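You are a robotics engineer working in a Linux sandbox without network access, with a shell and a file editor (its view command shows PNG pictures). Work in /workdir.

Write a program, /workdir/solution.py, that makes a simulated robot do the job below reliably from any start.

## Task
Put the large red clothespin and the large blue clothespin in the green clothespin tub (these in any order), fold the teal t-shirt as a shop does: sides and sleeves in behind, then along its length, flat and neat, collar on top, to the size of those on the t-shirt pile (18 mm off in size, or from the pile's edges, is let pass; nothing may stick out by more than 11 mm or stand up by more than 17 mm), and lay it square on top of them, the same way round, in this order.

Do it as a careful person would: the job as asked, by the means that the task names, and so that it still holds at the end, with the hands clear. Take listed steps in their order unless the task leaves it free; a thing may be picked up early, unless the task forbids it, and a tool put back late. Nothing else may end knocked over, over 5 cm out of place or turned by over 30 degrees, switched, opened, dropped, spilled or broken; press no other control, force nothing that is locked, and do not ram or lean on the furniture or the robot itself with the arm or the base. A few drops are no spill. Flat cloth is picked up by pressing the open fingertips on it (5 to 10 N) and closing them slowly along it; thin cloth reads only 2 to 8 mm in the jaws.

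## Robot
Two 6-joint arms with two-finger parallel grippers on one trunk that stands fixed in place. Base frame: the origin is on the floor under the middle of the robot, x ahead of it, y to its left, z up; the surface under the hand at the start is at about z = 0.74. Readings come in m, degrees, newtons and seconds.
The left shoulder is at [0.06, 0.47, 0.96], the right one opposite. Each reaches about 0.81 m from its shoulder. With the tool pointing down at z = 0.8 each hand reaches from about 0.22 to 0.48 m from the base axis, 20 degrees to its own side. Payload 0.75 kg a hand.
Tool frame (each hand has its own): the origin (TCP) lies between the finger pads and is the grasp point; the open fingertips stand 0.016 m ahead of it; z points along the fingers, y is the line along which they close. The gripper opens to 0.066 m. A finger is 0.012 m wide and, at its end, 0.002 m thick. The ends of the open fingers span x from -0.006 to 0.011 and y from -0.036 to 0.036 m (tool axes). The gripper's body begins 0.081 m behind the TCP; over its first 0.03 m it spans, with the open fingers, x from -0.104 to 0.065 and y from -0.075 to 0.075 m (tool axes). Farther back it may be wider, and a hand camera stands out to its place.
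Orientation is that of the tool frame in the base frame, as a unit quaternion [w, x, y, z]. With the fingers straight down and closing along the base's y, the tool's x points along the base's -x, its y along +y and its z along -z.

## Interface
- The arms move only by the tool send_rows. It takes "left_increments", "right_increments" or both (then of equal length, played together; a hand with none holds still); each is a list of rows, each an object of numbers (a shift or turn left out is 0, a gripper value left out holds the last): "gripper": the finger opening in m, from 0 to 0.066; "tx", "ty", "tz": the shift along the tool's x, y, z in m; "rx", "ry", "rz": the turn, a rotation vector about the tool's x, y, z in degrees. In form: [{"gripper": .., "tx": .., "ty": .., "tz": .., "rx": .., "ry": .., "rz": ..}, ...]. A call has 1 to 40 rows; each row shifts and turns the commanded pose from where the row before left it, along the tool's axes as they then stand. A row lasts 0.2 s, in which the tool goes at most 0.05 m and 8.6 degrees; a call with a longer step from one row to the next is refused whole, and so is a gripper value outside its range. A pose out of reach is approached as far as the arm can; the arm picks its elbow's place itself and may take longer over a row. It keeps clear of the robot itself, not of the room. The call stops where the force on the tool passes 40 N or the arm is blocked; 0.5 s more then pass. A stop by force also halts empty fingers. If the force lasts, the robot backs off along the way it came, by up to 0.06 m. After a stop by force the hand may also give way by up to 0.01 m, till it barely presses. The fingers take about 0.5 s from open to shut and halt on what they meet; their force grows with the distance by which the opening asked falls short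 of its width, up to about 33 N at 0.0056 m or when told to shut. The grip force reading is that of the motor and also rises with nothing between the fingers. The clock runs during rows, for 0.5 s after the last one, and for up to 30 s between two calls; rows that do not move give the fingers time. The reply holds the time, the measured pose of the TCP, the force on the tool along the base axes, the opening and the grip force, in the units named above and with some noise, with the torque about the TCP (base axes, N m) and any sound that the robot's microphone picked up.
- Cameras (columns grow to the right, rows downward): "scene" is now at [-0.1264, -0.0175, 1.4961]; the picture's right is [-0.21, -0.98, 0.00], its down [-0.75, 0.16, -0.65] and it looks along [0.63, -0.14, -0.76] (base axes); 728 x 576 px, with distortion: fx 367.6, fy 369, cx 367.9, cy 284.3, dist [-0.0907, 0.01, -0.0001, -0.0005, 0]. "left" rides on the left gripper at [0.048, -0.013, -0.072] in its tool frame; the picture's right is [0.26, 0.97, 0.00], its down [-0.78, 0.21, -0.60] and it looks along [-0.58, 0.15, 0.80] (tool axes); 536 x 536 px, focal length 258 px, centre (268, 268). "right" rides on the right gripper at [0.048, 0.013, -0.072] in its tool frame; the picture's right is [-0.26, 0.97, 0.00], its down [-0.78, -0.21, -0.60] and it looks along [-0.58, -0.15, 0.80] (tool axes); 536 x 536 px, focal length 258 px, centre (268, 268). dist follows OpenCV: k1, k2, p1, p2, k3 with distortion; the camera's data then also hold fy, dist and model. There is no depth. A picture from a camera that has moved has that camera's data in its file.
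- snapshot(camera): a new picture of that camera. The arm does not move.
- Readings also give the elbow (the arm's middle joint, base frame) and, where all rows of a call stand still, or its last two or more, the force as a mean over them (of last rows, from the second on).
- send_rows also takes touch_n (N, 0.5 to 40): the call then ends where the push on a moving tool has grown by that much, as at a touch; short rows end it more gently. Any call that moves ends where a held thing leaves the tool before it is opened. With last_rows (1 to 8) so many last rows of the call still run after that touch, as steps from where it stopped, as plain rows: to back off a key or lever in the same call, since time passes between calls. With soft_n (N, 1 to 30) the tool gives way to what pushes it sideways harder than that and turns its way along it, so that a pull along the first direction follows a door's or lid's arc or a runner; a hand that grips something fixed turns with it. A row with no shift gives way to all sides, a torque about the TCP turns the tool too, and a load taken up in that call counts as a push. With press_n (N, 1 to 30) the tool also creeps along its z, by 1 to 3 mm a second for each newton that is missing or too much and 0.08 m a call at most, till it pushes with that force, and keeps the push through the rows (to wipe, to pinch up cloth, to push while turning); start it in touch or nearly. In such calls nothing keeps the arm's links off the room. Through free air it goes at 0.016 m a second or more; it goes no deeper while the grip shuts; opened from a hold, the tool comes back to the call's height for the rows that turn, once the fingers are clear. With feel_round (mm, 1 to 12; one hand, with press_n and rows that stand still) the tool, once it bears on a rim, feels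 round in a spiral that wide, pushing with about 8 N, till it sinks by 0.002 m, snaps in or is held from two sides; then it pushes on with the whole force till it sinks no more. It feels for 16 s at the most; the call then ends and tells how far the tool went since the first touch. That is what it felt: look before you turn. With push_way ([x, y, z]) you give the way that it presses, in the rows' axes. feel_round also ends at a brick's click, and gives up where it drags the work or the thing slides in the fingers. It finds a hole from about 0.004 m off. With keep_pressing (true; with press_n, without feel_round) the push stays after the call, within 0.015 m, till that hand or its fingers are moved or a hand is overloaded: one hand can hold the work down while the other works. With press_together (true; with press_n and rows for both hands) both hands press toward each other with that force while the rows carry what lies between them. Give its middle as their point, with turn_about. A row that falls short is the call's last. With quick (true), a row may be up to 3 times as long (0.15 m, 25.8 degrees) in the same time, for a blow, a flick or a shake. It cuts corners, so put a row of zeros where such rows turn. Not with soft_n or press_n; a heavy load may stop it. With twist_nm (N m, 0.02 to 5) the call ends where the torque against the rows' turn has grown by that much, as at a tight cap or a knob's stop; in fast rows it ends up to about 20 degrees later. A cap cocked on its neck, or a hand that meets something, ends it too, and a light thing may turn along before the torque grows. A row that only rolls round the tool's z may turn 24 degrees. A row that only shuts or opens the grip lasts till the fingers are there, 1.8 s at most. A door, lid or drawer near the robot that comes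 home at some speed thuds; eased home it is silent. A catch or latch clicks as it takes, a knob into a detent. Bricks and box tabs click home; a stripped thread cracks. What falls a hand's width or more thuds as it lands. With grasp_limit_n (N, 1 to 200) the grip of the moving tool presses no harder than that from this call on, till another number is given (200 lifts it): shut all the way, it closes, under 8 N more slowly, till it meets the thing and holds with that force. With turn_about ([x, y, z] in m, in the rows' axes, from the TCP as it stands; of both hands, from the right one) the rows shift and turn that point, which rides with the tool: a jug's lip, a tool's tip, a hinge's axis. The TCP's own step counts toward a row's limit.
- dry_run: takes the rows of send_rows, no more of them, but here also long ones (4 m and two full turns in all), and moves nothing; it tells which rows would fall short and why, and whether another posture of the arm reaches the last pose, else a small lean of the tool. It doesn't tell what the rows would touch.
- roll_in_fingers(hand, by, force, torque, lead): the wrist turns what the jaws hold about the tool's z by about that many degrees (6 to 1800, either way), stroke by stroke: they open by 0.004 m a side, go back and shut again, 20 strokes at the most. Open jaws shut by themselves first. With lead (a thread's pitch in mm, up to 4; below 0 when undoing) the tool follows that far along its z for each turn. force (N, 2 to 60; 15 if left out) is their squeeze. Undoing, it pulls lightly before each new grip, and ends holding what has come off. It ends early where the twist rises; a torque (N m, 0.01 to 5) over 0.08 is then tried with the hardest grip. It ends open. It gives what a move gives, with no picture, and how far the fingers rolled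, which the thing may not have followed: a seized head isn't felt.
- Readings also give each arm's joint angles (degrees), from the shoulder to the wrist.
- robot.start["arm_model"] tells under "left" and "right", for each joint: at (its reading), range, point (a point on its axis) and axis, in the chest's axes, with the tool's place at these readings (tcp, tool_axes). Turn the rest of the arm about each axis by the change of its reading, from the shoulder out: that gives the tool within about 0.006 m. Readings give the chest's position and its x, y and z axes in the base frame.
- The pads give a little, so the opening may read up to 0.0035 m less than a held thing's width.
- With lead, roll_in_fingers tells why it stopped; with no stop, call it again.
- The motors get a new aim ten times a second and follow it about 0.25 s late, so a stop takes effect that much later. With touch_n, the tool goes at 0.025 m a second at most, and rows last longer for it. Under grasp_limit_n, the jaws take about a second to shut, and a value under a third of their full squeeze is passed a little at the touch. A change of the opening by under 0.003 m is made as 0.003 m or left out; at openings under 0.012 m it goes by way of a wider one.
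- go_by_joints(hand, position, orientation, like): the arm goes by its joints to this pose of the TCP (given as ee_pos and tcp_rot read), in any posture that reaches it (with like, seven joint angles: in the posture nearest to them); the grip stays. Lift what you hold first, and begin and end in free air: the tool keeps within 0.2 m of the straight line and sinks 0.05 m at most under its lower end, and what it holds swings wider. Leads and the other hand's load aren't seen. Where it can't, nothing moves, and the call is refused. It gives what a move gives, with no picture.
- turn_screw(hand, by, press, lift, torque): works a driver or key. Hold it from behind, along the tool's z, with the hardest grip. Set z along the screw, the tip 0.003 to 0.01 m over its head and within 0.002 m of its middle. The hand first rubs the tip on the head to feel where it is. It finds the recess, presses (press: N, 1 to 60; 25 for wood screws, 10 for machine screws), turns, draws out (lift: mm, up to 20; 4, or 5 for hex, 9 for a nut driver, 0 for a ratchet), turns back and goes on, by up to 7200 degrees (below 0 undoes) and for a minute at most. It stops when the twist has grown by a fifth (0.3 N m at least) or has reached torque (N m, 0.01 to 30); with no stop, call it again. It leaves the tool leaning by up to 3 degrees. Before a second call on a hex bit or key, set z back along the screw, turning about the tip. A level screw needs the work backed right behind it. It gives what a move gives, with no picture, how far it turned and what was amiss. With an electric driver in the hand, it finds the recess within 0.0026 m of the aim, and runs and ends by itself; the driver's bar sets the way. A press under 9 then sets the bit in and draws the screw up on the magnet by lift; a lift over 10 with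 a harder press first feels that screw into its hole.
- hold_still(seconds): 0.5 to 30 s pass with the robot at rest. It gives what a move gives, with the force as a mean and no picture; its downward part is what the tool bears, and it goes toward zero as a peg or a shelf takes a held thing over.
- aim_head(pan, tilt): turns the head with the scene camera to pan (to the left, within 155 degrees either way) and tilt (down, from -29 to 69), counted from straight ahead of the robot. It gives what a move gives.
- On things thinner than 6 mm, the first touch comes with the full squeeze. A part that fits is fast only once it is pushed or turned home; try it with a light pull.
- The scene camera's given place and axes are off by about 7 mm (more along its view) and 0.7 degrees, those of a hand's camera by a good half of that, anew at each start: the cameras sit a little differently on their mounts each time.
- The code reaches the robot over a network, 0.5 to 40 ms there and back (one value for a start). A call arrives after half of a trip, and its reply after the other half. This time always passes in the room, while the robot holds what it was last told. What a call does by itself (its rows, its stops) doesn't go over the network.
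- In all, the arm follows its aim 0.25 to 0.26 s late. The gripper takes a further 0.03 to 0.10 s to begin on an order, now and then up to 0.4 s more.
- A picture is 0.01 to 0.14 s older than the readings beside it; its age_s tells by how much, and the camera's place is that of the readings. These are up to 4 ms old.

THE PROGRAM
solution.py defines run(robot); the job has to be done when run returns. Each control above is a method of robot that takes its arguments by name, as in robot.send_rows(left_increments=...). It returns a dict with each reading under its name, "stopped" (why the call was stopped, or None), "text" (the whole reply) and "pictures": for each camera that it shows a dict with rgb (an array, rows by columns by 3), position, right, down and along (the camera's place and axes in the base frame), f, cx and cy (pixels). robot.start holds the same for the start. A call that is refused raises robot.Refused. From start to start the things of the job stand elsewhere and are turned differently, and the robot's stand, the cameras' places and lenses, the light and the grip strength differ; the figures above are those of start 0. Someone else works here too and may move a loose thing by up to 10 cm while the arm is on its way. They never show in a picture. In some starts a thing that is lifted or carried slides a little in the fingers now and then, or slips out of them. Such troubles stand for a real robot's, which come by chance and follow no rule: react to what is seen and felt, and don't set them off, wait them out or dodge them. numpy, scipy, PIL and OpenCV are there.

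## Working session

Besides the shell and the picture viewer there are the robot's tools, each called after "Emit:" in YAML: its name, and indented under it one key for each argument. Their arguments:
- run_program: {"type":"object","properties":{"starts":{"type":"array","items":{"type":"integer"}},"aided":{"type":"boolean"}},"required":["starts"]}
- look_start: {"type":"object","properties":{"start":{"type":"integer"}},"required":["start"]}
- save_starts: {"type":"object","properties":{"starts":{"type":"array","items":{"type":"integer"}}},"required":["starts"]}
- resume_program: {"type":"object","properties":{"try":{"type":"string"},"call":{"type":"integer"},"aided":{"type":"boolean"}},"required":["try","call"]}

Start 0 reads:
t: 0.0
left_ee_pos: [0.2625, 0.1233, 1.0931]
left_tcp_rot: [-0.005, 0.001, 1.0, 0.009]
left_wrist_force: [-0.2, -0.3, 0.4]
left_moment: [-0.03, 0.02, -0.04]
left_grip_width: 0.066
left_gripper_force: 0.1
left_joint angles: [59.7, 9.7, 0.0, 71.2, 0.1, 100.2, 59.5]
left_elbow: [0.1149, 0.3749, 1.2461]
right_ee_pos: [0.2629, -0.1201, 1.0818]
right_tcp_rot: [-0.004, -0.002, 1.0, -0.009]
right_wrist_force: [0.2, 0.8, 0.0]
right_moment: [-0.06, 0.01, 0.02]
right_grip_width: 0.066
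right_gripper_force: 0.1
right_joint angles: [59.9, 10.0, 0.0, 73.1, 0.0, 98.1, 59.6]
right_elbow: [0.1152, -0.374, 1.245]
chest position: [-0.0, -0.0001, 0.9601]
chest axes: [[1.0, 0.0, 0.0], [0.0, 1.0, 0.0], [0.0, 0.0, 1.0]]
head pan, tilt: [-12.3, 49.8]
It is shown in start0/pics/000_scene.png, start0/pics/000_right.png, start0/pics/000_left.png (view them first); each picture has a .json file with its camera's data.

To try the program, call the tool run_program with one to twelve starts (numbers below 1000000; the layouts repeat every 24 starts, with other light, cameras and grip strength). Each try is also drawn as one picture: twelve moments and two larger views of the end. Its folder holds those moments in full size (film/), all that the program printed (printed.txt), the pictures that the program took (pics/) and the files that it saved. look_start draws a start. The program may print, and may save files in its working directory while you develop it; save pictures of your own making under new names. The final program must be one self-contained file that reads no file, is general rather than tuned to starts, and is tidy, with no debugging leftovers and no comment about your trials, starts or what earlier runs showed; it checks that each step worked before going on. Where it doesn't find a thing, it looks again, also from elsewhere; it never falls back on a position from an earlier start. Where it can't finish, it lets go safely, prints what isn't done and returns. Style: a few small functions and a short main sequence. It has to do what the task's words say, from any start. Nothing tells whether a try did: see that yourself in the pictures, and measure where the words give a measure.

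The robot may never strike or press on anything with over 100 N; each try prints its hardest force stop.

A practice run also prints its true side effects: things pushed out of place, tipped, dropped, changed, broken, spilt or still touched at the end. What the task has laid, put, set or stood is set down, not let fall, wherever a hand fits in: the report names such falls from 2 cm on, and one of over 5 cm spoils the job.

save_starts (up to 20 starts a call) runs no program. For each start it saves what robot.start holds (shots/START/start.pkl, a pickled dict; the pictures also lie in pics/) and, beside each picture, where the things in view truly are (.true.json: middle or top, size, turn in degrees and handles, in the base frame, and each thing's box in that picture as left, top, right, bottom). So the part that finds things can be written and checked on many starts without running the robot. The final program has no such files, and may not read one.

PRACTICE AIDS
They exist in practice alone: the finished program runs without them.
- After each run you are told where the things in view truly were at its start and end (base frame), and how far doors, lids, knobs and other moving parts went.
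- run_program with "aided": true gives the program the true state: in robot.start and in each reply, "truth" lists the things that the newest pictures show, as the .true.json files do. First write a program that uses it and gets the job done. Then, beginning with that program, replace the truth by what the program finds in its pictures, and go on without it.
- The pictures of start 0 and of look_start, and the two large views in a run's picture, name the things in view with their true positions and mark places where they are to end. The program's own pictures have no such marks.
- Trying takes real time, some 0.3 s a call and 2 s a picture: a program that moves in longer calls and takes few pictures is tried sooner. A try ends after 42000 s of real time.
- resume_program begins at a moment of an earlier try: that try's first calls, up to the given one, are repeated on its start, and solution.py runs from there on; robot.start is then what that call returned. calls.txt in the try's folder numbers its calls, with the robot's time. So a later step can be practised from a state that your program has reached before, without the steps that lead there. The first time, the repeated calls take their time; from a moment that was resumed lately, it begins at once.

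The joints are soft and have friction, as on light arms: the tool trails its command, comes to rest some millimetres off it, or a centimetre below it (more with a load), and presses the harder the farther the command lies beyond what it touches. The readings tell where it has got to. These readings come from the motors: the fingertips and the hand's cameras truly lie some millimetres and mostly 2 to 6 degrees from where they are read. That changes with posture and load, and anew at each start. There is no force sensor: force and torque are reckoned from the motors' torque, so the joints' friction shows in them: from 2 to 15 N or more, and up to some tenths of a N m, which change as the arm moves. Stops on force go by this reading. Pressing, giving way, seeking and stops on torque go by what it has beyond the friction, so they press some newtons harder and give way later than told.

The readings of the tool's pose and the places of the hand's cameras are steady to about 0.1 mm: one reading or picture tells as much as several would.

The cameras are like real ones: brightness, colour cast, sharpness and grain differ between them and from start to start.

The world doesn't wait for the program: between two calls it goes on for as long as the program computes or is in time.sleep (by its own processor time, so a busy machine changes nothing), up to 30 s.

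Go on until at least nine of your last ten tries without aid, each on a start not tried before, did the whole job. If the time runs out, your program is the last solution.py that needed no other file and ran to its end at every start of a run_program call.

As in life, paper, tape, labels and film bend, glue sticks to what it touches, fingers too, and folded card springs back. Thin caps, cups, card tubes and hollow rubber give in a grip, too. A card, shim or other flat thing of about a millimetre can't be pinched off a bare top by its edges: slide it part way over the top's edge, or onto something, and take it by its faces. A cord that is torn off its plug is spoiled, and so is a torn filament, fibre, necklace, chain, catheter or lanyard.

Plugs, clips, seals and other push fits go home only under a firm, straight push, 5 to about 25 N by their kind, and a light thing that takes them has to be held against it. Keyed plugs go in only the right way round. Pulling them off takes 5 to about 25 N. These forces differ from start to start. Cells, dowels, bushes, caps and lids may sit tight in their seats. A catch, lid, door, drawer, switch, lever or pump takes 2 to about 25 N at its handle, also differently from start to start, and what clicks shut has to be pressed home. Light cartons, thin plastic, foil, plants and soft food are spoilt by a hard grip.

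```bash
cd /workdir; ls -laR . | head -50; cat start0/pics/*.json; nproc; free -g; python3 -c "import cv2, scipy, numpy; print(cv2.__version__, scipy.__version__, numpy.__version__)"
```

```text
.:
total 16
drwxr-xr-x  4 agent agent 4096 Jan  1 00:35 .
drwxr-xr-x 22 root  root  4096 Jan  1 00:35 ..
drwxr-xr-x  2 agent agent 4096 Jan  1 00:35 pics
drwxr-xr-x  3 agent agent 4096 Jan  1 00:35 start0

./pics:
total 8
drwxr-xr-x 2 agent agent 4096 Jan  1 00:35 .
drwxr-xr-x 4 agent agent 4096 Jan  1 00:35 ..

./start0:
total 12
drwxr-xr-x 3 agent agent 4096 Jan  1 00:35 .
drwxr-xr-x 4 agent agent 4096 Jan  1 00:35 ..
drwxr-xr-x 2 agent agent 4096 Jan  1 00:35 pics

./start0/pics:
total 1236
drwxr-xr-x 2 agent agent   4096 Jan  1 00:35 .
drwxr-xr-x 3 agent agent   4096 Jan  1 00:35 ..
-rw-r--r-- 1 agent agent    197 Jan  1  1970 000_left.json
-rw-r--r-- 1 agent agent 359790 Jan  1  1970 000_left.png
-rw-r--r-- 1 agent agent    196 Jan  1  1970 000_right.json
-rw-r--r-- 1 agent agent 308089 Jan  1  1970 000_right.png
-rw-r--r-- 1 agent agent    277 Jan  1  1970 000_scene.json
-rw-r--r-- 1 agent agent 572237 Jan  1  1970 000_scene.png
{"position": [0.2149, 0.1101, 1.1662], "right": [-0.255, 0.9668, 0.0187], "down": [0.7822, 0.1948, 0.5917], "along": [0.5684, 0.1655, -0.8059], "f": 258.0, "cx": 268.0, "cy": 268.0, "age_s": 0.039}{"position": [0.2161, -0.1067, 1.155], "right": [0.251, 0.9678, -0.0198], "down": [0.7823, -0.1907, 0.5929], "along": [0.57, -0.1643, -0.805], "f": 258.0, "cx": 268.0, "cy": 268.0, "age_s": 0.054}{"position": [-0.1264, -0.0175, 1.4961], "right": [-0.213, -0.977, 0.0], "down": [-0.7462, 0.1627, -0.6455], "along": [0.6307, -0.1375, -0.7637], "f": 367.6, "cx": 367.9, "cy": 284.3, "fy": 369.0, "dist": [-0.0907, 0.01, -0.0001, -0.0005, 0], "model": "radial", "age_s":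 0.045}2
               total        used        free      shared  buff/cache   available
Mem:               3           0           3           0           0           3
Swap:              0           0           0
4.12.0 1.16.1 2.3.5
```

View /workdir/start0/pics/000_scene.png

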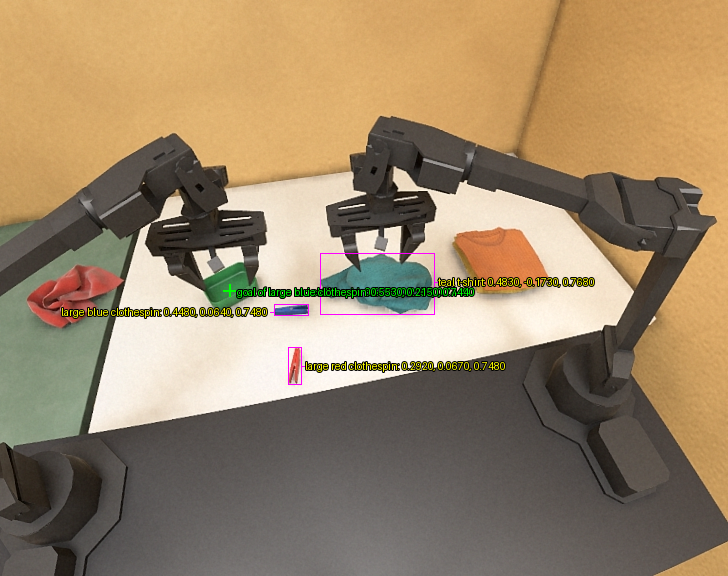

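View /workdir/start0/pics/000_right.png

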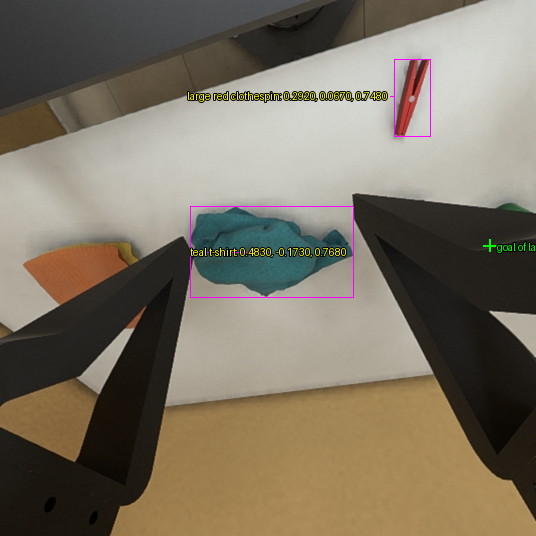

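View /workdir/start0/pics/000_left.png

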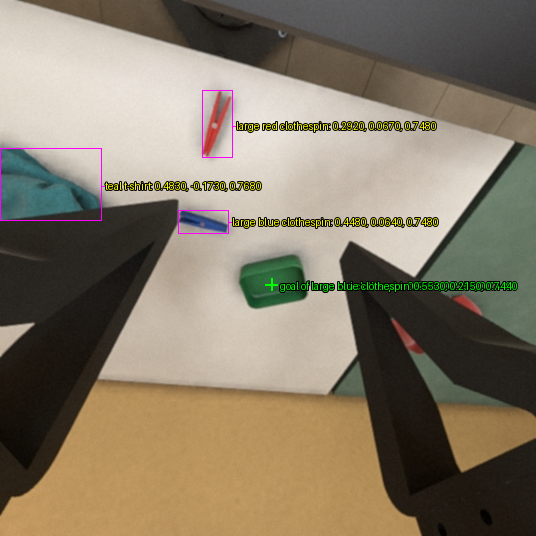

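Emit:
save_starts:
  starts: [0,1,2,3,4,5,6,7,8,9,10,11]

```text
shots/0: start.pkl, pics/000_scene.true.json, pics/000_right.true.json, pics/000_left.true.json
shots/1: start.pkl, pics/000_scene.true.json, pics/000_right.true.json, pics/000_left.true.json
shots/2: start.pkl, pics/000_scene.true.json, pics/000_right.true.json, pics/000_left.true.json
shots/3: start.pkl, pics/000_scene.true.json, pics/000_right.true.json, pics/000_left.true.json
shots/4: start.pkl, pics/000_scene.true.json, pics/000_right.true.json, pics/000_left.true.json
shots/5: start.pkl, pics/000_scene.true.json, pics/000_right.true.json, pics/000_left.true.json
shots/6: start.pkl, pics/000_scene.true.json, pics/000_right.true.json, pics/000_left.true.json
shots/7: start.pkl, pics/000_scene.true.json, pics/000_right.true.json, pics/000_left.true.json
shots/8: start.pkl, pics/000_scene.true.json, pics/000_right.true.json, pics/000_left.true.json
shots/9: start.pkl, pics/000_scene.true.json, pics/000_right.true.json, pics/000_left.true.json
shots/10: start.pkl, pics/000_scene.true.json, pics/000_right.true.json, pics/000_left.true.json
shots/11: start.pkl, pics/000_scene.true.json, pics/000_right.true.json, pics/000_left.true.json
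```

Emit:
look_start:
  start: 1

```text
t: 0.0
left_ee_pos: [0.32, 0.151, 1.0144]
left_tcp_rot: [-0.007, 0.001, 1.0, 0.009]
left_wrist_force: [0.1, -1.1, 0.1]
left_moment: [-0.01, 0.02, 0.02]
left_grip_width: 0.066
left_gripper_force: 0.2
left_joint angles: [50.8, 11.3, 0.0, 84.1, 0.1, 85.9, 50.6]
left_elbow: [0.1341, 0.3793, 1.242]
right_ee_pos: [0.3115, -0.1684, 1.0898]
right_tcp_rot: [-0.007, -0.002, 1.0, -0.007]
right_wrist_force: [0.5, 0.1, 0.8]
right_moment: [0.04, 0.0, -0.04]
right_grip_width: 0.066
right_gripper_force: 0.0
right_joint angles: [50.1, 7.7, 0.0, 74.6, 0.1, 98.9, 49.9]
right_elbow: [0.124, -0.3941, 1.249]
chest position: [-0.0001, -0.0001, 0.9599]
chest axes: [[1.0, 0.0004, 0.0], [-0.0004, 1.0, 0.0], [0.0, 0.0, 1.0]]
head pan, tilt: [-7.5, 52.9]
pictures: runs/002_start1/pics/000_scene.png, runs/002_start1/pics/000_right.png, runs/002_start1/pics/000_left.png
```

```bash
cd /workdir; cat shots/0/pics/000_scene.true.json; echo; cat shots/1/pics/000_scene.true.json; echo; python3 -c "
import pickle
s=pickle.load(open('shots/0/start.pkl','rb'))
for k,v in s.items():
    if k=='pictures':
        for c,p in v.items(): print(c,{a:(b if a!='rgb' else b.shape) for a,b in p.items()})
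    else: print(k,v)
"
```

```text
{"time_s": 0.0, "things": [{"name": "large red clothespin", "centre": [0.292, 0.067, 0.748], "size": [0.084, 0.018, 0.016], "yaw": 167.0, "tilt": 0, "foot_top_z": [0.74, 0.756], "box": [288, 347, 301, 384]}, {"name": "peg tub", "top": [0.553, 0.215, 0.744], "size": [0.124, 0.094], "yaw": -64.0}, {"name": "large blue clothespin", "centre": [0.448, 0.064, 0.748], "size": [0.084, 0.018, 0.016], "yaw": -96.0, "tilt": 0, "foot_top_z": [0.74, 0.756], "box": [274, 304, 308, 315]}, {"name": "teal t-shirt", "centre": [0.483, -0.173, 0.768], "corners": [[0.382, -0.202, 0.742], [0.463, -0.311, 0.766], [0.597, -0.217, 0.742], [0.514, -0.021, 0.77]], "top_z": 0.819, "own_corners": [[0.485, -0.216, 0.743], [0.425, -0.2, 0.741], [0.506, -0.033, 0.741], [0.524, -0.251, 0.745]], "lies_open": 0.22, "neck": [0.539, -0.223, 0.742], "box": [320, 253, 434, 314]}]}
{"time_s": 0.0, "things": [{"name": "large red clothespin", "centre": [0.439, 0.055, 0.748], "size": [0.084, 0.018, 0.016], "yaw": -58.0, "tilt": 0, "foot_top_z": [0.74, 0.756], "box": [287, 267, 322, 293]}, {"name": "peg tub", "top": [0.531, 0.215, 0.744], "size": [0.124, 0.094], "yaw": -55.0}, {"name": "large blue clothespin", "centre": [0.288, 0.086, 0.748], "size": [0.084, 0.018, 0.016], "yaw": -112.0, "tilt": 0, "foot_top_z": [0.74, 0.756], "box": [272, 332, 314, 351]}, {"name": "teal t-shirt", "centre": [0.479, -0.22, 0.768], "corners": [[0.393, -0.281, 0.742], [0.505, -0.357, 0.766], [0.601, -0.224, 0.742], [0.458, -0.066, 0.77]], "top_z": 0.819, "own_corners": [[0.495, -0.26, 0.743], [0.433, -0.265, 0.741], [0.455, -0.08, 0.741], [0.543, -0.28, 0.745]], "lies_open": 0.22, "neck": [0.549, -0.249, 0.742], "box": [357, 218, 484, 282]}, {"name": "green clothespin tub", "centre": [0.531, 0.215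, 0.76], "size": [0.13, 0.1, 0.04], "yaw": -55.0, "tilt": 0, "foot_top_z": [0.74, 0.78], "box": [200, 224, 266, 282]}]}
stopped None
text t: 0.0
left_ee_pos: [0.2625, 0.1233, 1.0931]
left_tcp_rot: [-0.005, 0.001, 1.0, 0.009]
left_wrist_force: [-0.2, -0.3, 0.4]
left_moment: [-0.03, 0.02, -0.04]
left_grip_width: 0.066
left_gripper_force: 0.1
left_joint angles: [59.7, 9.7, 0.0, 71.2, 0.1, 100.2, 59.5]
left_elbow: [0.1149, 0.3749, 1.2461]
right_ee_pos: [0.2629, -0.1201, 1.0818]
right_tcp_rot: [-0.004, -0.002, 1.0, -0.009]
right_wrist_force: [0.2, 0.8, 0.0]
right_moment: [-0.06, 0.01, 0.02]
right_grip_width: 0.066
right_gripper_force: 0.1
right_joint angles: [59.9, 10.0, 0.0, 73.1, 0.0, 98.1, 59.6]
right_elbow: [0.1152, -0.374, 1.245]
chest position: [-0.0, -0.0001, 0.9601]
chest axes: [[1.0, 0.0, 0.0], [0.0, 1.0, 0.0], [0.0, 0.0, 1.0]]
head pan, tilt: [-12.3, 49.8]
t 0.0
left_ee_pos [0.2625, 0.1233, 1.0931]
left_tcp_rot [-0.005, 0.001, 1.0, 0.009]
left_wrist_force [-0.2, -0.3, 0.4]
left_moment [-0.03, 0.02, -0.04]
left_grip_width 0.066
left_gripper_force 0.1
left_joint angles [59.7, 9.7, 0.0, 71.2, 0.1, 100.2, 59.5]
left_elbow [0.1149, 0.3749, 1.2461]
right_ee_pos [0.2629, -0.1201, 1.0818]
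right_tcp_rot [-0.004, -0.002, 1.0, -0.009]
right_wrist_force [0.2, 0.8, 0.0]
right_moment [-0.06, 0.01, 0.02]
right_grip_width 0.066
right_gripper_force 0.1
right_joint angles [59.9, 10.0, 0.0, 73.1, 0.0, 98.1, 59.6]
right_elbow [0.1152, -0.374, 1.245]
chest position [-0.0, -0.0001, 0.9601]
chest axes [[1.0, 0.0, 0.0], [0.0, 1.0, 0.0], [0.0, 0.0, 1.0]]
head pan, tilt [-12.3, 49.8]
scene {'position': array([-0.1264, -0.0175,  1.4961]), 'right': array([-0.213, -0.977,  0.   ]), 'down': array([-0.7462,  0.1627, -0.6455]), 'along': array([ 0.6307, -0.1375, -0.7637]), 'f': 367.6, 'cx': 367.9, 'cy': 284.3, 'fy': 369.0, 'dist': array([-0.0907,  0.01  , -0.0001, -0.0005,  0.    ]), 'model': 'radial', 'age_s': 0.045, 'rgb': (576, 728, 3)}
right {'position': array([ 0.2161, -0.1067,  1.155 ]), 'right': array([ 0.251 ,  0.9678, -0.0198]), 'down': array([ 0.7823, -0.1907,  0.5929]), 'along': array([ 0.57  , -0.1643, -0.805 ]), 'f': 258.0, 'cx': 268.0, 'cy': 268.0, 'age_s': 0.054, 'rgb': (536, 536, 3)}
left {'position': array([0.2149, 0.1101, 1.1662]), 'right': array([-0.255 ,  0.9668,  0.0187]), 'down': array([0.7822, 0.1948, 0.5917]), 'along': array([ 0.5684,  0.1655, -0.8059]), 'f': 258.0, 'cx': 268.0, 'cy': 268.0, 'age_s': 0.039, 'rgb': (536, 536, 3)}
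arm_model {'left': {'at': [59.7, 9.74, 0.0, 71.22, 0.05, 100.23, 59.54], 'range': [[-175.0, 175.0], [-104.0, 70.0], [0.0, 0.0], [2.0, 178.0], [-175.0, 175.0], [-105.0, 126.0], [-175.0, 175.0]], 'point': [[0.06, 0.47, -0.0481], [0.06, 0.47, 0.0], [0.06, 0.47, 0.0], [0.1152, 0.3755, 0.2856], [0.2149, 0.2049, 0.317], [0.2647, 0.1197, 0.3327], [0.2635, 0.1215, 0.228]], 'axis': [[0.0, 0.0, -1.0], [0.8634, 0.5045, 0.0], [0.0, 0.0, 0.0], [0.8634, 0.5045, 0.0], [-0.4982, 0.8527, -0.1571], [0.8635, 0.5043, -0.0009], [0.0113, -0.0176, 0.9998]], 'slides': [False, False, False, False, False, False, False], 'tcp': [0.2625, 0.1232, 0.133], 'tool_axes': [[-0.9999, 0.0022, 0.0105], [0.0023, 0.9998, 0.0176], [-0.0105, 0.0176, -0.9998]]}, 'right': {'at': [59.9, 9.97, 0.0, 73.07, 0.0, 98.09, 59.63], 'range': [[-175.0, 175.0], [-104.0, 70.0], [0.0, 0.0], [2.0, 178.0], [-175.0, 175.0], [-105.0, 126.0], [-175.0, 175.0]], 'point': [[0.06, -0.47, -0.048], [0.06, -0.47, 0.0], [0.06, -0.47, 0.0], [0.1155, -0.3743, 0.2852], [0.215, -0.2026, 0.3094], [0.2648, -0.1167, 0.3215], [0.2638, -0.1185, 0.2168]], 'axis': [[0.0, 0.0, 1.0], [-0.8652, 0.5015, 0.0], [0.0, 0.0, 0.0], [-0.8652, 0.5015, 0.0], [0.4978, 0.8588, 0.1211], [-0.8652, 0.5015, 0.0], [-0.0099, -0.0171, -0.9998]], 'slides': [False, False, False, False, False, False, False], 'tcp': [0.2629, -0.1201, 0.1218], 'tool_axes': [[-1.0, -0.0038, 0.0092], [-0.004, 0.9998, -0.017], [-0.0091, -0.0171, -0.9998]]}}
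```

Emit:
save_starts:
  starts: [12,13,14,15,16,17,18,19,20,21,22,23]

```text
shots/12: start.pkl, pics/000_scene.true.json, pics/000_right.true.json, pics/000_left.true.json
shots/13: start.pkl, pics/000_scene.true.json, pics/000_right.true.json, pics/000_left.true.json
shots/14: start.pkl, pics/000_scene.true.json, pics/000_right.true.json, pics/000_left.true.json
shots/15: start.pkl, pics/000_scene.true.json, pics/000_right.true.json, pics/000_left.true.json
shots/16: start.pkl, pics/000_scene.true.json, pics/000_right.true.json, pics/000_left.true.json
shots/17: start.pkl, pics/000_scene.true.json, pics/000_right.true.json, pics/000_left.true.json
shots/18: start.pkl, pics/000_scene.true.json, pics/000_right.true.json, pics/000_left.true.json
shots/19: start.pkl, pics/000_scene.true.json, pics/000_right.true.json, pics/000_left.true.json
shots/20: start.pkl, pics/000_scene.true.json, pics/000_right.true.json, pics/000_left.true.json
shots/21: start.pkl, pics/000_scene.true.json, pics/000_right.true.json, pics/000_left.true.json
shots/22: start.pkl, pics/000_scene.true.json, pics/000_right.true.json, pics/000_left.true.json
shots/23: start.pkl, pics/000_scene.true.json, pics/000_right.true.json, pics/000_left.true.json
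```

```bash
cd /workdir; python3 -c "
import pickle, json, numpy as np, cv2
for g in range(2):
  ims=[]
  for i in range(12*g,12*g+12):
    s=pickle.load(open(f'shots/{i}/start.pkl','rb'))
    im=s['pictures']['scene']['rgb'][100:440,:,::-1].copy()
    cv2.putText(im,str(i),(5,25),0,0.9,(0,0,255),2)
    ims.append(im)
  cv2.imwrite(f'/tmp/all{g}.png',np.vstack([np.hstack(ims[k*3:k*3+3]) for k in range(4)]))
for i in range(24):
    s=pickle.load(open(f'shots/{i}/start.pkl','rb'))
    print(i, s['head pan, tilt'], s['pictures']['scene']['position'])
    d={}
    for c in ['scene','left','right']:
        for t in json.load(open(f'shots/{i}/pics/000_{c}.true.json'))['things']: d[t['name']]=t
    for n,t in d.items():
        print('   ',n,{k:v for k,v in t.items() if k in ('centre','top','size','yaw','lies_open','top_z')})
"
```

```text
0 [-12.3, 49.8] [-0.1264 -0.0175  1.4961]
    large red clothespin {'centre': [0.292, 0.067, 0.748], 'size': [0.084, 0.018, 0.016], 'yaw': 167.0}
    peg tub {'top': [0.553, 0.215, 0.744], 'size': [0.124, 0.094], 'yaw': -64.0}
    large blue clothespin {'centre': [0.448, 0.064, 0.748], 'size': [0.084, 0.018, 0.016], 'yaw': -96.0}
    teal t-shirt {'centre': [0.483, -0.173, 0.768], 'top_z': 0.819, 'lies_open': 0.22}
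1 [-7.5, 52.9] [-0.1286 -0.0104  1.4917]
    large red clothespin {'centre': [0.439, 0.055, 0.748], 'size': [0.084, 0.018, 0.016], 'yaw': -58.0}
    peg tub {'top': [0.531, 0.215, 0.744], 'size': [0.124, 0.094], 'yaw': -55.0}
    large blue clothespin {'centre': [0.288, 0.086, 0.748], 'size': [0.084, 0.018, 0.016], 'yaw': -112.0}
    teal t-shirt {'centre': [0.479, -0.22, 0.768], 'top_z': 0.819, 'lies_open': 0.22}
    green clothespin tub {'centre': [0.531, 0.215, 0.76], 'size': [0.13, 0.1, 0.04], 'yaw': -55.0}
2 [-11.9, 45.3] [-0.1201 -0.0183  1.5009]
    large red clothespin {'centre': [0.337, 0.084, 0.748], 'size': [0.084, 0.018, 0.016], 'yaw': -100.0}
    peg tub {'top': [0.615, 0.159, 0.744], 'size': [0.124, 0.094], 'yaw': -80.0}
    large blue clothespin {'centre': [0.461, 0.142, 0.748], 'size': [0.084, 0.018, 0.016], 'yaw': -122.0}
    teal t-shirt {'centre': [0.473, -0.277, 0.768], 'top_z': 0.819, 'lies_open': 0.22}
    green clothespin tub {'centre': [0.615, 0.159, 0.76], 'size': [0.13, 0.1, 0.04], 'yaw': -80.0}
3 [-13.9, 56.1] [-0.1337 -0.0181  1.4874]
    large red clothespin {'centre': [0.242, 0.277, 0.748], 'size': [0.084, 0.018, 0.016], 'yaw': 79.0}
    peg tub {'top': [0.46, 0.087, 0.744], 'size': [0.124, 0.094], 'yaw': -106.0}
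    large blue clothespin {'centre': [0.314, 0.074, 0.748], 'size': [0.084, 0.018, 0.016], 'yaw': -57.0}
    teal t-shirt {'centre': [0.303, -0.173, 0.768], 'top_z': 0.819, 'lies_open': 0.22}
    green clothespin tub {'centre': [0.46, 0.087, 0.76], 'size': [0.13, 0.1, 0.04], 'yaw': -106.0}
4 [-6.7, 54.5] [-0.1302 -0.009   1.4896]
    large red clothespin {'centre': [0.302, 0.197, 0.748], 'size': [0.084, 0.018, 0.016], 'yaw': -70.0}
    peg tub {'top': [0.554, 0.218, 0.744], 'size': [0.124, 0.094], 'yaw': -124.0}
    large blue clothespin {'centre': [0.381, 0.116, 0.748], 'size': [0.084, 0.018, 0.016], 'yaw': -107.0}
    teal t-shirt {'centre': [0.47, -0.106, 0.768], 'top_z': 0.819, 'lies_open': 0.22}
    green clothespin tub {'centre': [0.554, 0.218, 0.76], 'size': [0.13, 0.1, 0.04], 'yaw': -124.0}
5 [-1.9, 50.2] [-0.1251 -0.0027  1.4956]
    large red clothespin {'centre': [0.282, 0.29, 0.748], 'size': [0.084, 0.018, 0.016], 'yaw': 41.0}
    peg tub {'top': [0.544, 0.256, 0.744], 'size': [0.124, 0.094], 'yaw': -117.0}
    large blue clothespin {'centre': [0.383, 0.234, 0.748], 'size': [0.084, 0.018, 0.016], 'yaw': 91.0}
    teal t-shirt {'centre': [0.474, -0.177, 0.768], 'top_z': 0.819, 'lies_open': 0.22}
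    green clothespin tub {'centre': [0.544, 0.256, 0.76], 'size': [0.13, 0.1, 0.04], 'yaw': -117.0}
6 [9.6, 48.5] [-0.1244  0.0139  1.498 ]
    large red clothespin {'centre': [0.328, 0.131, 0.748], 'size': [0.084, 0.018, 0.016], 'yaw': -88.0}
    peg tub {'top': [0.586, 0.096, 0.744], 'size': [0.124, 0.094], 'yaw': -123.0}
    large blue clothespin {'centre': [0.397, 0.208, 0.748], 'size': [0.084, 0.018, 0.016], 'yaw': 88.0}
    teal t-shirt {'centre': [0.536, -0.2, 0.768], 'top_z': 0.819, 'lies_open': 0.22}
    green clothespin tub {'centre': [0.586, 0.096, 0.76], 'size': [0.13, 0.1, 0.04], 'yaw': -123.0}
7 [-13.7, 48.3] [-0.1255 -0.0199  1.4983]
    large red clothespin {'centre': [0.332, 0.145, 0.748], 'size': [0.084, 0.018, 0.016], 'yaw': -72.0}
    peg tub {'top': [0.534, 0.153, 0.744], 'size': [0.124, 0.094], 'yaw': -73.0}
    large blue clothespin {'centre': [0.422, 0.123, 0.748], 'size': [0.084, 0.018, 0.016], 'yaw': -74.0}
    teal t-shirt {'centre': [0.521, -0.183, 0.768], 'top_z': 0.819, 'lies_open': 0.22}
    green clothespin tub {'centre': [0.534, 0.153, 0.76], 'size': [0.13, 0.1, 0.04], 'yaw': -73.0}
8 [4.1, 44.4] [-0.1196  0.0062  1.5042]
    large red clothespin {'centre': [0.302, 0.129, 0.748], 'size': [0.084, 0.018, 0.016], 'yaw': 104.0}
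    peg tub {'top': [0.541, 0.194, 0.744], 'size': [0.124, 0.094], 'yaw': -76.0}
    large blue clothespin {'centre': [0.419, 0.132, 0.748], 'size': [0.084, 0.018, 0.016], 'yaw': -59.0}
    teal t-shirt {'centre': [0.525, -0.199, 0.768], 'top_z': 0.819, 'lies_open': 0.22}
    green clothespin tub {'centre': [0.541, 0.194, 0.76], 'size': [0.13, 0.1, 0.04], 'yaw': -76.0}
9 [-1.0, 58.4] [-1.3420e-01 -1.3000e-03  1.4845e+00]
    large red clothespin {'centre': [0.278, 0.006, 0.748], 'size': [0.084, 0.018, 0.016], 'yaw': -94.0}
    peg tub {'top': [0.449, 0.037, 0.744], 'size': [0.124, 0.094], 'yaw': -39.0}
    large blue clothespin {'centre': [0.309, 0.103, 0.748], 'size': [0.084, 0.018, 0.016], 'yaw': -128.0}
    teal t-shirt {'centre': [0.43, -0.231, 0.768], 'top_z': 0.819, 'lies_open': 0.22}
    green clothespin tub {'centre': [0.449, 0.037, 0.76], 'size': [0.13, 0.1, 0.04], 'yaw': -39.0}
10 [25.6, 52.8] [-0.1355  0.0343  1.4919]
    large red clothespin {'centre': [0.302, 0.21, 0.748], 'size': [0.084, 0.018, 0.016], 'yaw': 15.0}
    peg tub {'top': [0.465, 0.265, 0.744], 'size': [0.124, 0.094], 'yaw': -108.0}
    large blue clothespin {'centre': [0.263, 0.338, 0.748], 'size': [0.084, 0.018, 0.016], 'yaw': -114.0}
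    teal t-shirt {'centre': [0.438, 0.036, 0.768], 'top_z': 0.819, 'lies_open': 0.22}
    green clothespin tub {'centre': [0.465, 0.265, 0.76], 'size': [0.13, 0.1, 0.04], 'yaw': -108.0}
11 [-18.9, 48.8] [-0.128  -0.0271  1.4976]
    large red clothespin {'centre': [0.256, 0.036, 0.748], 'size': [0.084, 0.018, 0.016], 'yaw': -63.0}
    peg tub {'top': [0.522, 0.044, 0.744], 'size': [0.124, 0.094], 'yaw': -114.0}
    large blue clothespin {'centre': [0.375, 0.152, 0.748], 'size': [0.084, 0.018, 0.016], 'yaw': -128.0}
    teal t-shirt {'centre': [0.32, -0.222, 0.768], 'top_z': 0.819, 'lies_open': 0.22}
    green clothespin tub {'centre': [0.522, 0.044, 0.76], 'size': [0.13, 0.1, 0.04], 'yaw': -114.0}
12 [-4.8, 55.1] [-0.1306 -0.0064  1.4888]
    large red clothespin {'centre': [0.276, 0.227, 0.748], 'size': [0.084, 0.018, 0.016], 'yaw': -65.0}
    peg tub {'top': [0.604, 0.17, 0.744], 'size': [0.124, 0.094], 'yaw': -71.0}
    large blue clothespin {'centre': [0.475, 0.315, 0.748], 'size': [0.084, 0.018, 0.016], 'yaw': -68.0}
    teal t-shirt {'centre': [0.474, -0.005, 0.768], 'top_z': 0.819, 'lies_open': 0.22}
    green clothespin tub {'centre': [0.604, 0.17, 0.76], 'size': [0.13, 0.1, 0.04], 'yaw': -71.0}
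13 [10.4, 60.2] [-0.1376  0.0127  1.4823]
    large red clothespin {'centre': [0.28, 0.212, 0.748], 'size': [0.084, 0.018, 0.016], 'yaw': 21.0}
    peg tub {'top': [0.545, 0.276, 0.744], 'size': [0.124, 0.094], 'yaw': -82.0}
    large blue clothespin {'centre': [0.433, 0.366, 0.748], 'size': [0.084, 0.018, 0.016], 'yaw': -117.0}
    teal t-shirt {'centre': [0.456, -0.052, 0.768], 'top_z': 0.819, 'lies_open': 0.22}
    green clothespin tub {'centre': [0.545, 0.276, 0.76], 'size': [0.13, 0.1, 0.04], 'yaw': -82.0}
    folded orange t-shirt {'centre': [0.413, -0.352, 0.771], 'size': [0.215, 0.244, 0.021], 'yaw': -119.0}
    folded yellow t-shirt {'centre': [0.423, -0.349, 0.75], 'size': [0.215, 0.244, 0.021], 'yaw': -122.0}
14 [-6.7, 52.3] [-0.1277 -0.0093  1.4926]
    large red clothespin {'centre': [0.257, 0.2, 0.748], 'size': [0.084, 0.018, 0.016], 'yaw': -89.0}
    peg tub {'top': [0.592, 0.271, 0.744], 'size': [0.124, 0.094], 'yaw': -51.0}
    large blue clothespin {'centre': [0.337, 0.189, 0.748], 'size': [0.084, 0.018, 0.016], 'yaw': -130.0}
    teal t-shirt {'centre': [0.475, -0.059, 0.768], 'top_z': 0.819, 'lies_open': 0.22}
    green clothespin tub {'centre': [0.592, 0.271, 0.76], 'size': [0.13, 0.1, 0.04], 'yaw': -51.0}
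    folded orange t-shirt {'centre': [0.453, -0.384, 0.771], 'size': [0.215, 0.244, 0.021], 'yaw': -64.0}
    folded yellow t-shirt {'centre': [0.46, -0.376, 0.75], 'size': [0.215, 0.244, 0.021], 'yaw': -66.0}
15 [26.7, 58.9] [-0.1425  0.0323  1.4839]
    large red clothespin {'centre': [0.319, 0.225, 0.748], 'size': [0.084, 0.018, 0.016], 'yaw': 55.0}
    peg tub {'top': [0.564, 0.336, 0.744], 'size': [0.124, 0.094], 'yaw': -108.0}
    large blue clothespin {'centre': [0.446, 0.231, 0.748], 'size': [0.084, 0.018, 0.016], 'yaw': -133.0}
    teal t-shirt {'centre': [0.472, 0.031, 0.768], 'top_z': 0.819, 'lies_open': 0.22}
    green clothespin tub {'centre': [0.564, 0.336, 0.76], 'size': [0.13, 0.1, 0.04], 'yaw': -108.0}
16 [-8.4, 44.4] [-0.1203 -0.0129  1.5043]
    large red clothespin {'centre': [0.306, 0.103, 0.748], 'size': [0.084, 0.018, 0.016], 'yaw': -55.0}
    peg tub {'top': [0.532, 0.129, 0.744], 'size': [0.124, 0.094], 'yaw': -114.0}
    large blue clothespin {'centre': [0.276, 0.222, 0.748], 'size': [0.084, 0.018, 0.016], 'yaw': -95.0}
    teal t-shirt {'centre': [0.512, -0.122, 0.768], 'top_z': 0.819, 'lies_open': 0.22}
    green clothespin tub {'centre': [0.532, 0.129, 0.76], 'size': [0.13, 0.1, 0.04], 'yaw': -114.0}
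17 [-0.1, 43.3] [-1.1840e-01 -2.0000e-04  1.5059e+00]
    large red clothespin {'centre': [0.462, 0.135, 0.748], 'size': [0.084, 0.018, 0.016], 'yaw': -122.0}
    peg tub {'top': [0.576, 0.312, 0.744], 'size': [0.124, 0.094], 'yaw': -96.0}
    large blue clothespin {'centre': [0.405, 0.284, 0.748], 'size': [0.084, 0.018, 0.016], 'yaw': -122.0}
    teal t-shirt {'centre': [0.501, -0.026, 0.768], 'top_z': 0.819, 'lies_open': 0.22}
    green clothespin tub {'centre': [0.576, 0.312, 0.76], 'size': [0.13, 0.1, 0.04], 'yaw': -96.0}
18 [-19.9, 53.8] [-0.1336 -0.0266  1.4904]
    large red clothespin {'centre': [0.262, 0.069, 0.748], 'size': [0.084, 0.018, 0.016], 'yaw': -87.0}
    peg tub {'top': [0.461, 0.0, 0.744], 'size': [0.124, 0.094], 'yaw': -110.0}
    large blue clothespin {'centre': [0.329, 0.073, 0.748], 'size': [0.084, 0.018, 0.016], 'yaw': -135.0}
    teal t-shirt {'centre': [0.411, -0.387, 0.768], 'top_z': 0.819, 'lies_open': 0.22}
    green clothespin tub {'centre': [0.461, 0.0, 0.76], 'size': [0.13, 0.1, 0.04], 'yaw': -110.0}
    folded orange t-shirt {'centre': [0.373, -0.708, 0.771], 'size': [0.215, 0.244, 0.021], 'yaw': -117.0}
    folded yellow t-shirt {'centre': [0.383, -0.704, 0.75], 'size': [0.215, 0.244, 0.021], 'yaw': -120.0}
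19 [-18.8, 52.2] [-0.1313 -0.0257  1.4927]
    large red clothespin {'centre': [0.452, 0.007, 0.748], 'size': [0.084, 0.018, 0.016], 'yaw': 63.0}
    peg tub {'top': [0.631, 0.127, 0.744], 'size': [0.124, 0.094], 'yaw': -70.0}
    large blue clothespin {'centre': [0.51, 0.204, 0.748], 'size': [0.084, 0.018, 0.016], 'yaw': -94.0}
    teal t-shirt {'centre': [0.446, -0.228, 0.768], 'top_z': 0.819, 'lies_open': 0.22}
    green clothespin tub {'centre': [0.631, 0.127, 0.76], 'size': [0.13, 0.1, 0.04], 'yaw': -70.0}
20 [-16.0, 51.3] [-0.1293 -0.0223  1.494 ]
    large red clothespin {'centre': [0.285, 0.12, 0.748], 'size': [0.084, 0.018, 0.016], 'yaw': -59.0}
    peg tub {'top': [0.571, 0.119, 0.744], 'size': [0.124, 0.094], 'yaw': -115.0}
    large blue clothespin {'centre': [0.381, 0.124, 0.748], 'size': [0.084, 0.018, 0.016], 'yaw': -80.0}
    teal t-shirt {'centre': [0.467, -0.245, 0.768], 'top_z': 0.819, 'lies_open': 0.22}
    green clothespin tub {'centre': [0.571, 0.119, 0.76], 'size': [0.13, 0.1, 0.04], 'yaw': -115.0}
21 [8.4, 45.1] [-0.1209  0.0127  1.5031]
    large red clothespin {'centre': [0.396, 0.128, 0.748], 'size': [0.084, 0.018, 0.016], 'yaw': 42.0}
    peg tub {'top': [0.639, 0.137, 0.744], 'size': [0.124, 0.094], 'yaw': -83.0}
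    large blue clothespin {'centre': [0.454, 0.251, 0.748], 'size': [0.084, 0.018, 0.016], 'yaw': -148.0}
    teal t-shirt {'centre': [0.517, -0.209, 0.768], 'top_z': 0.819, 'lies_open': 0.22}
22 [-12.4, 58.0] [-0.1355 -0.0159  1.485 ]
    large red clothespin {'centre': [0.352, 0.091, 0.748], 'size': [0.084, 0.018, 0.016], 'yaw': 68.0}
    peg tub {'top': [0.577, 0.123, 0.744], 'size': [0.124, 0.094], 'yaw': -116.0}
    large blue clothespin {'centre': [0.413, 0.048, 0.748], 'size': [0.084, 0.018, 0.016], 'yaw': -93.0}
    teal t-shirt {'centre': [0.437, -0.235, 0.768], 'top_z': 0.819, 'lies_open': 0.22}
    green clothespin tub {'centre': [0.577, 0.123, 0.76], 'size': [0.13, 0.1, 0.04], 'yaw': -116.0}
23 [12.8, 52.1] [-0.1289  0.0178  1.4929]
    large red clothespin {'centre': [0.294, 0.342, 0.748], 'size': [0.084, 0.018, 0.016], 'yaw': 132.0}
    peg tub {'top': [0.463, 0.253, 0.744], 'size': [0.124, 0.094], 'yaw': -93.0}
    large blue clothespin {'centre': [0.272, 0.241, 0.748], 'size': [0.084, 0.018, 0.016], 'yaw': -86.0}
    teal t-shirt {'centre': [0.488, -0.028, 0.768], 'top_z': 0.819, 'lies_open': 0.22}
    green clothespin tub {'centre': [0.463, 0.253, 0.76], 'size': [0.13, 0.1, 0.04], 'yaw': -93.0}
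```

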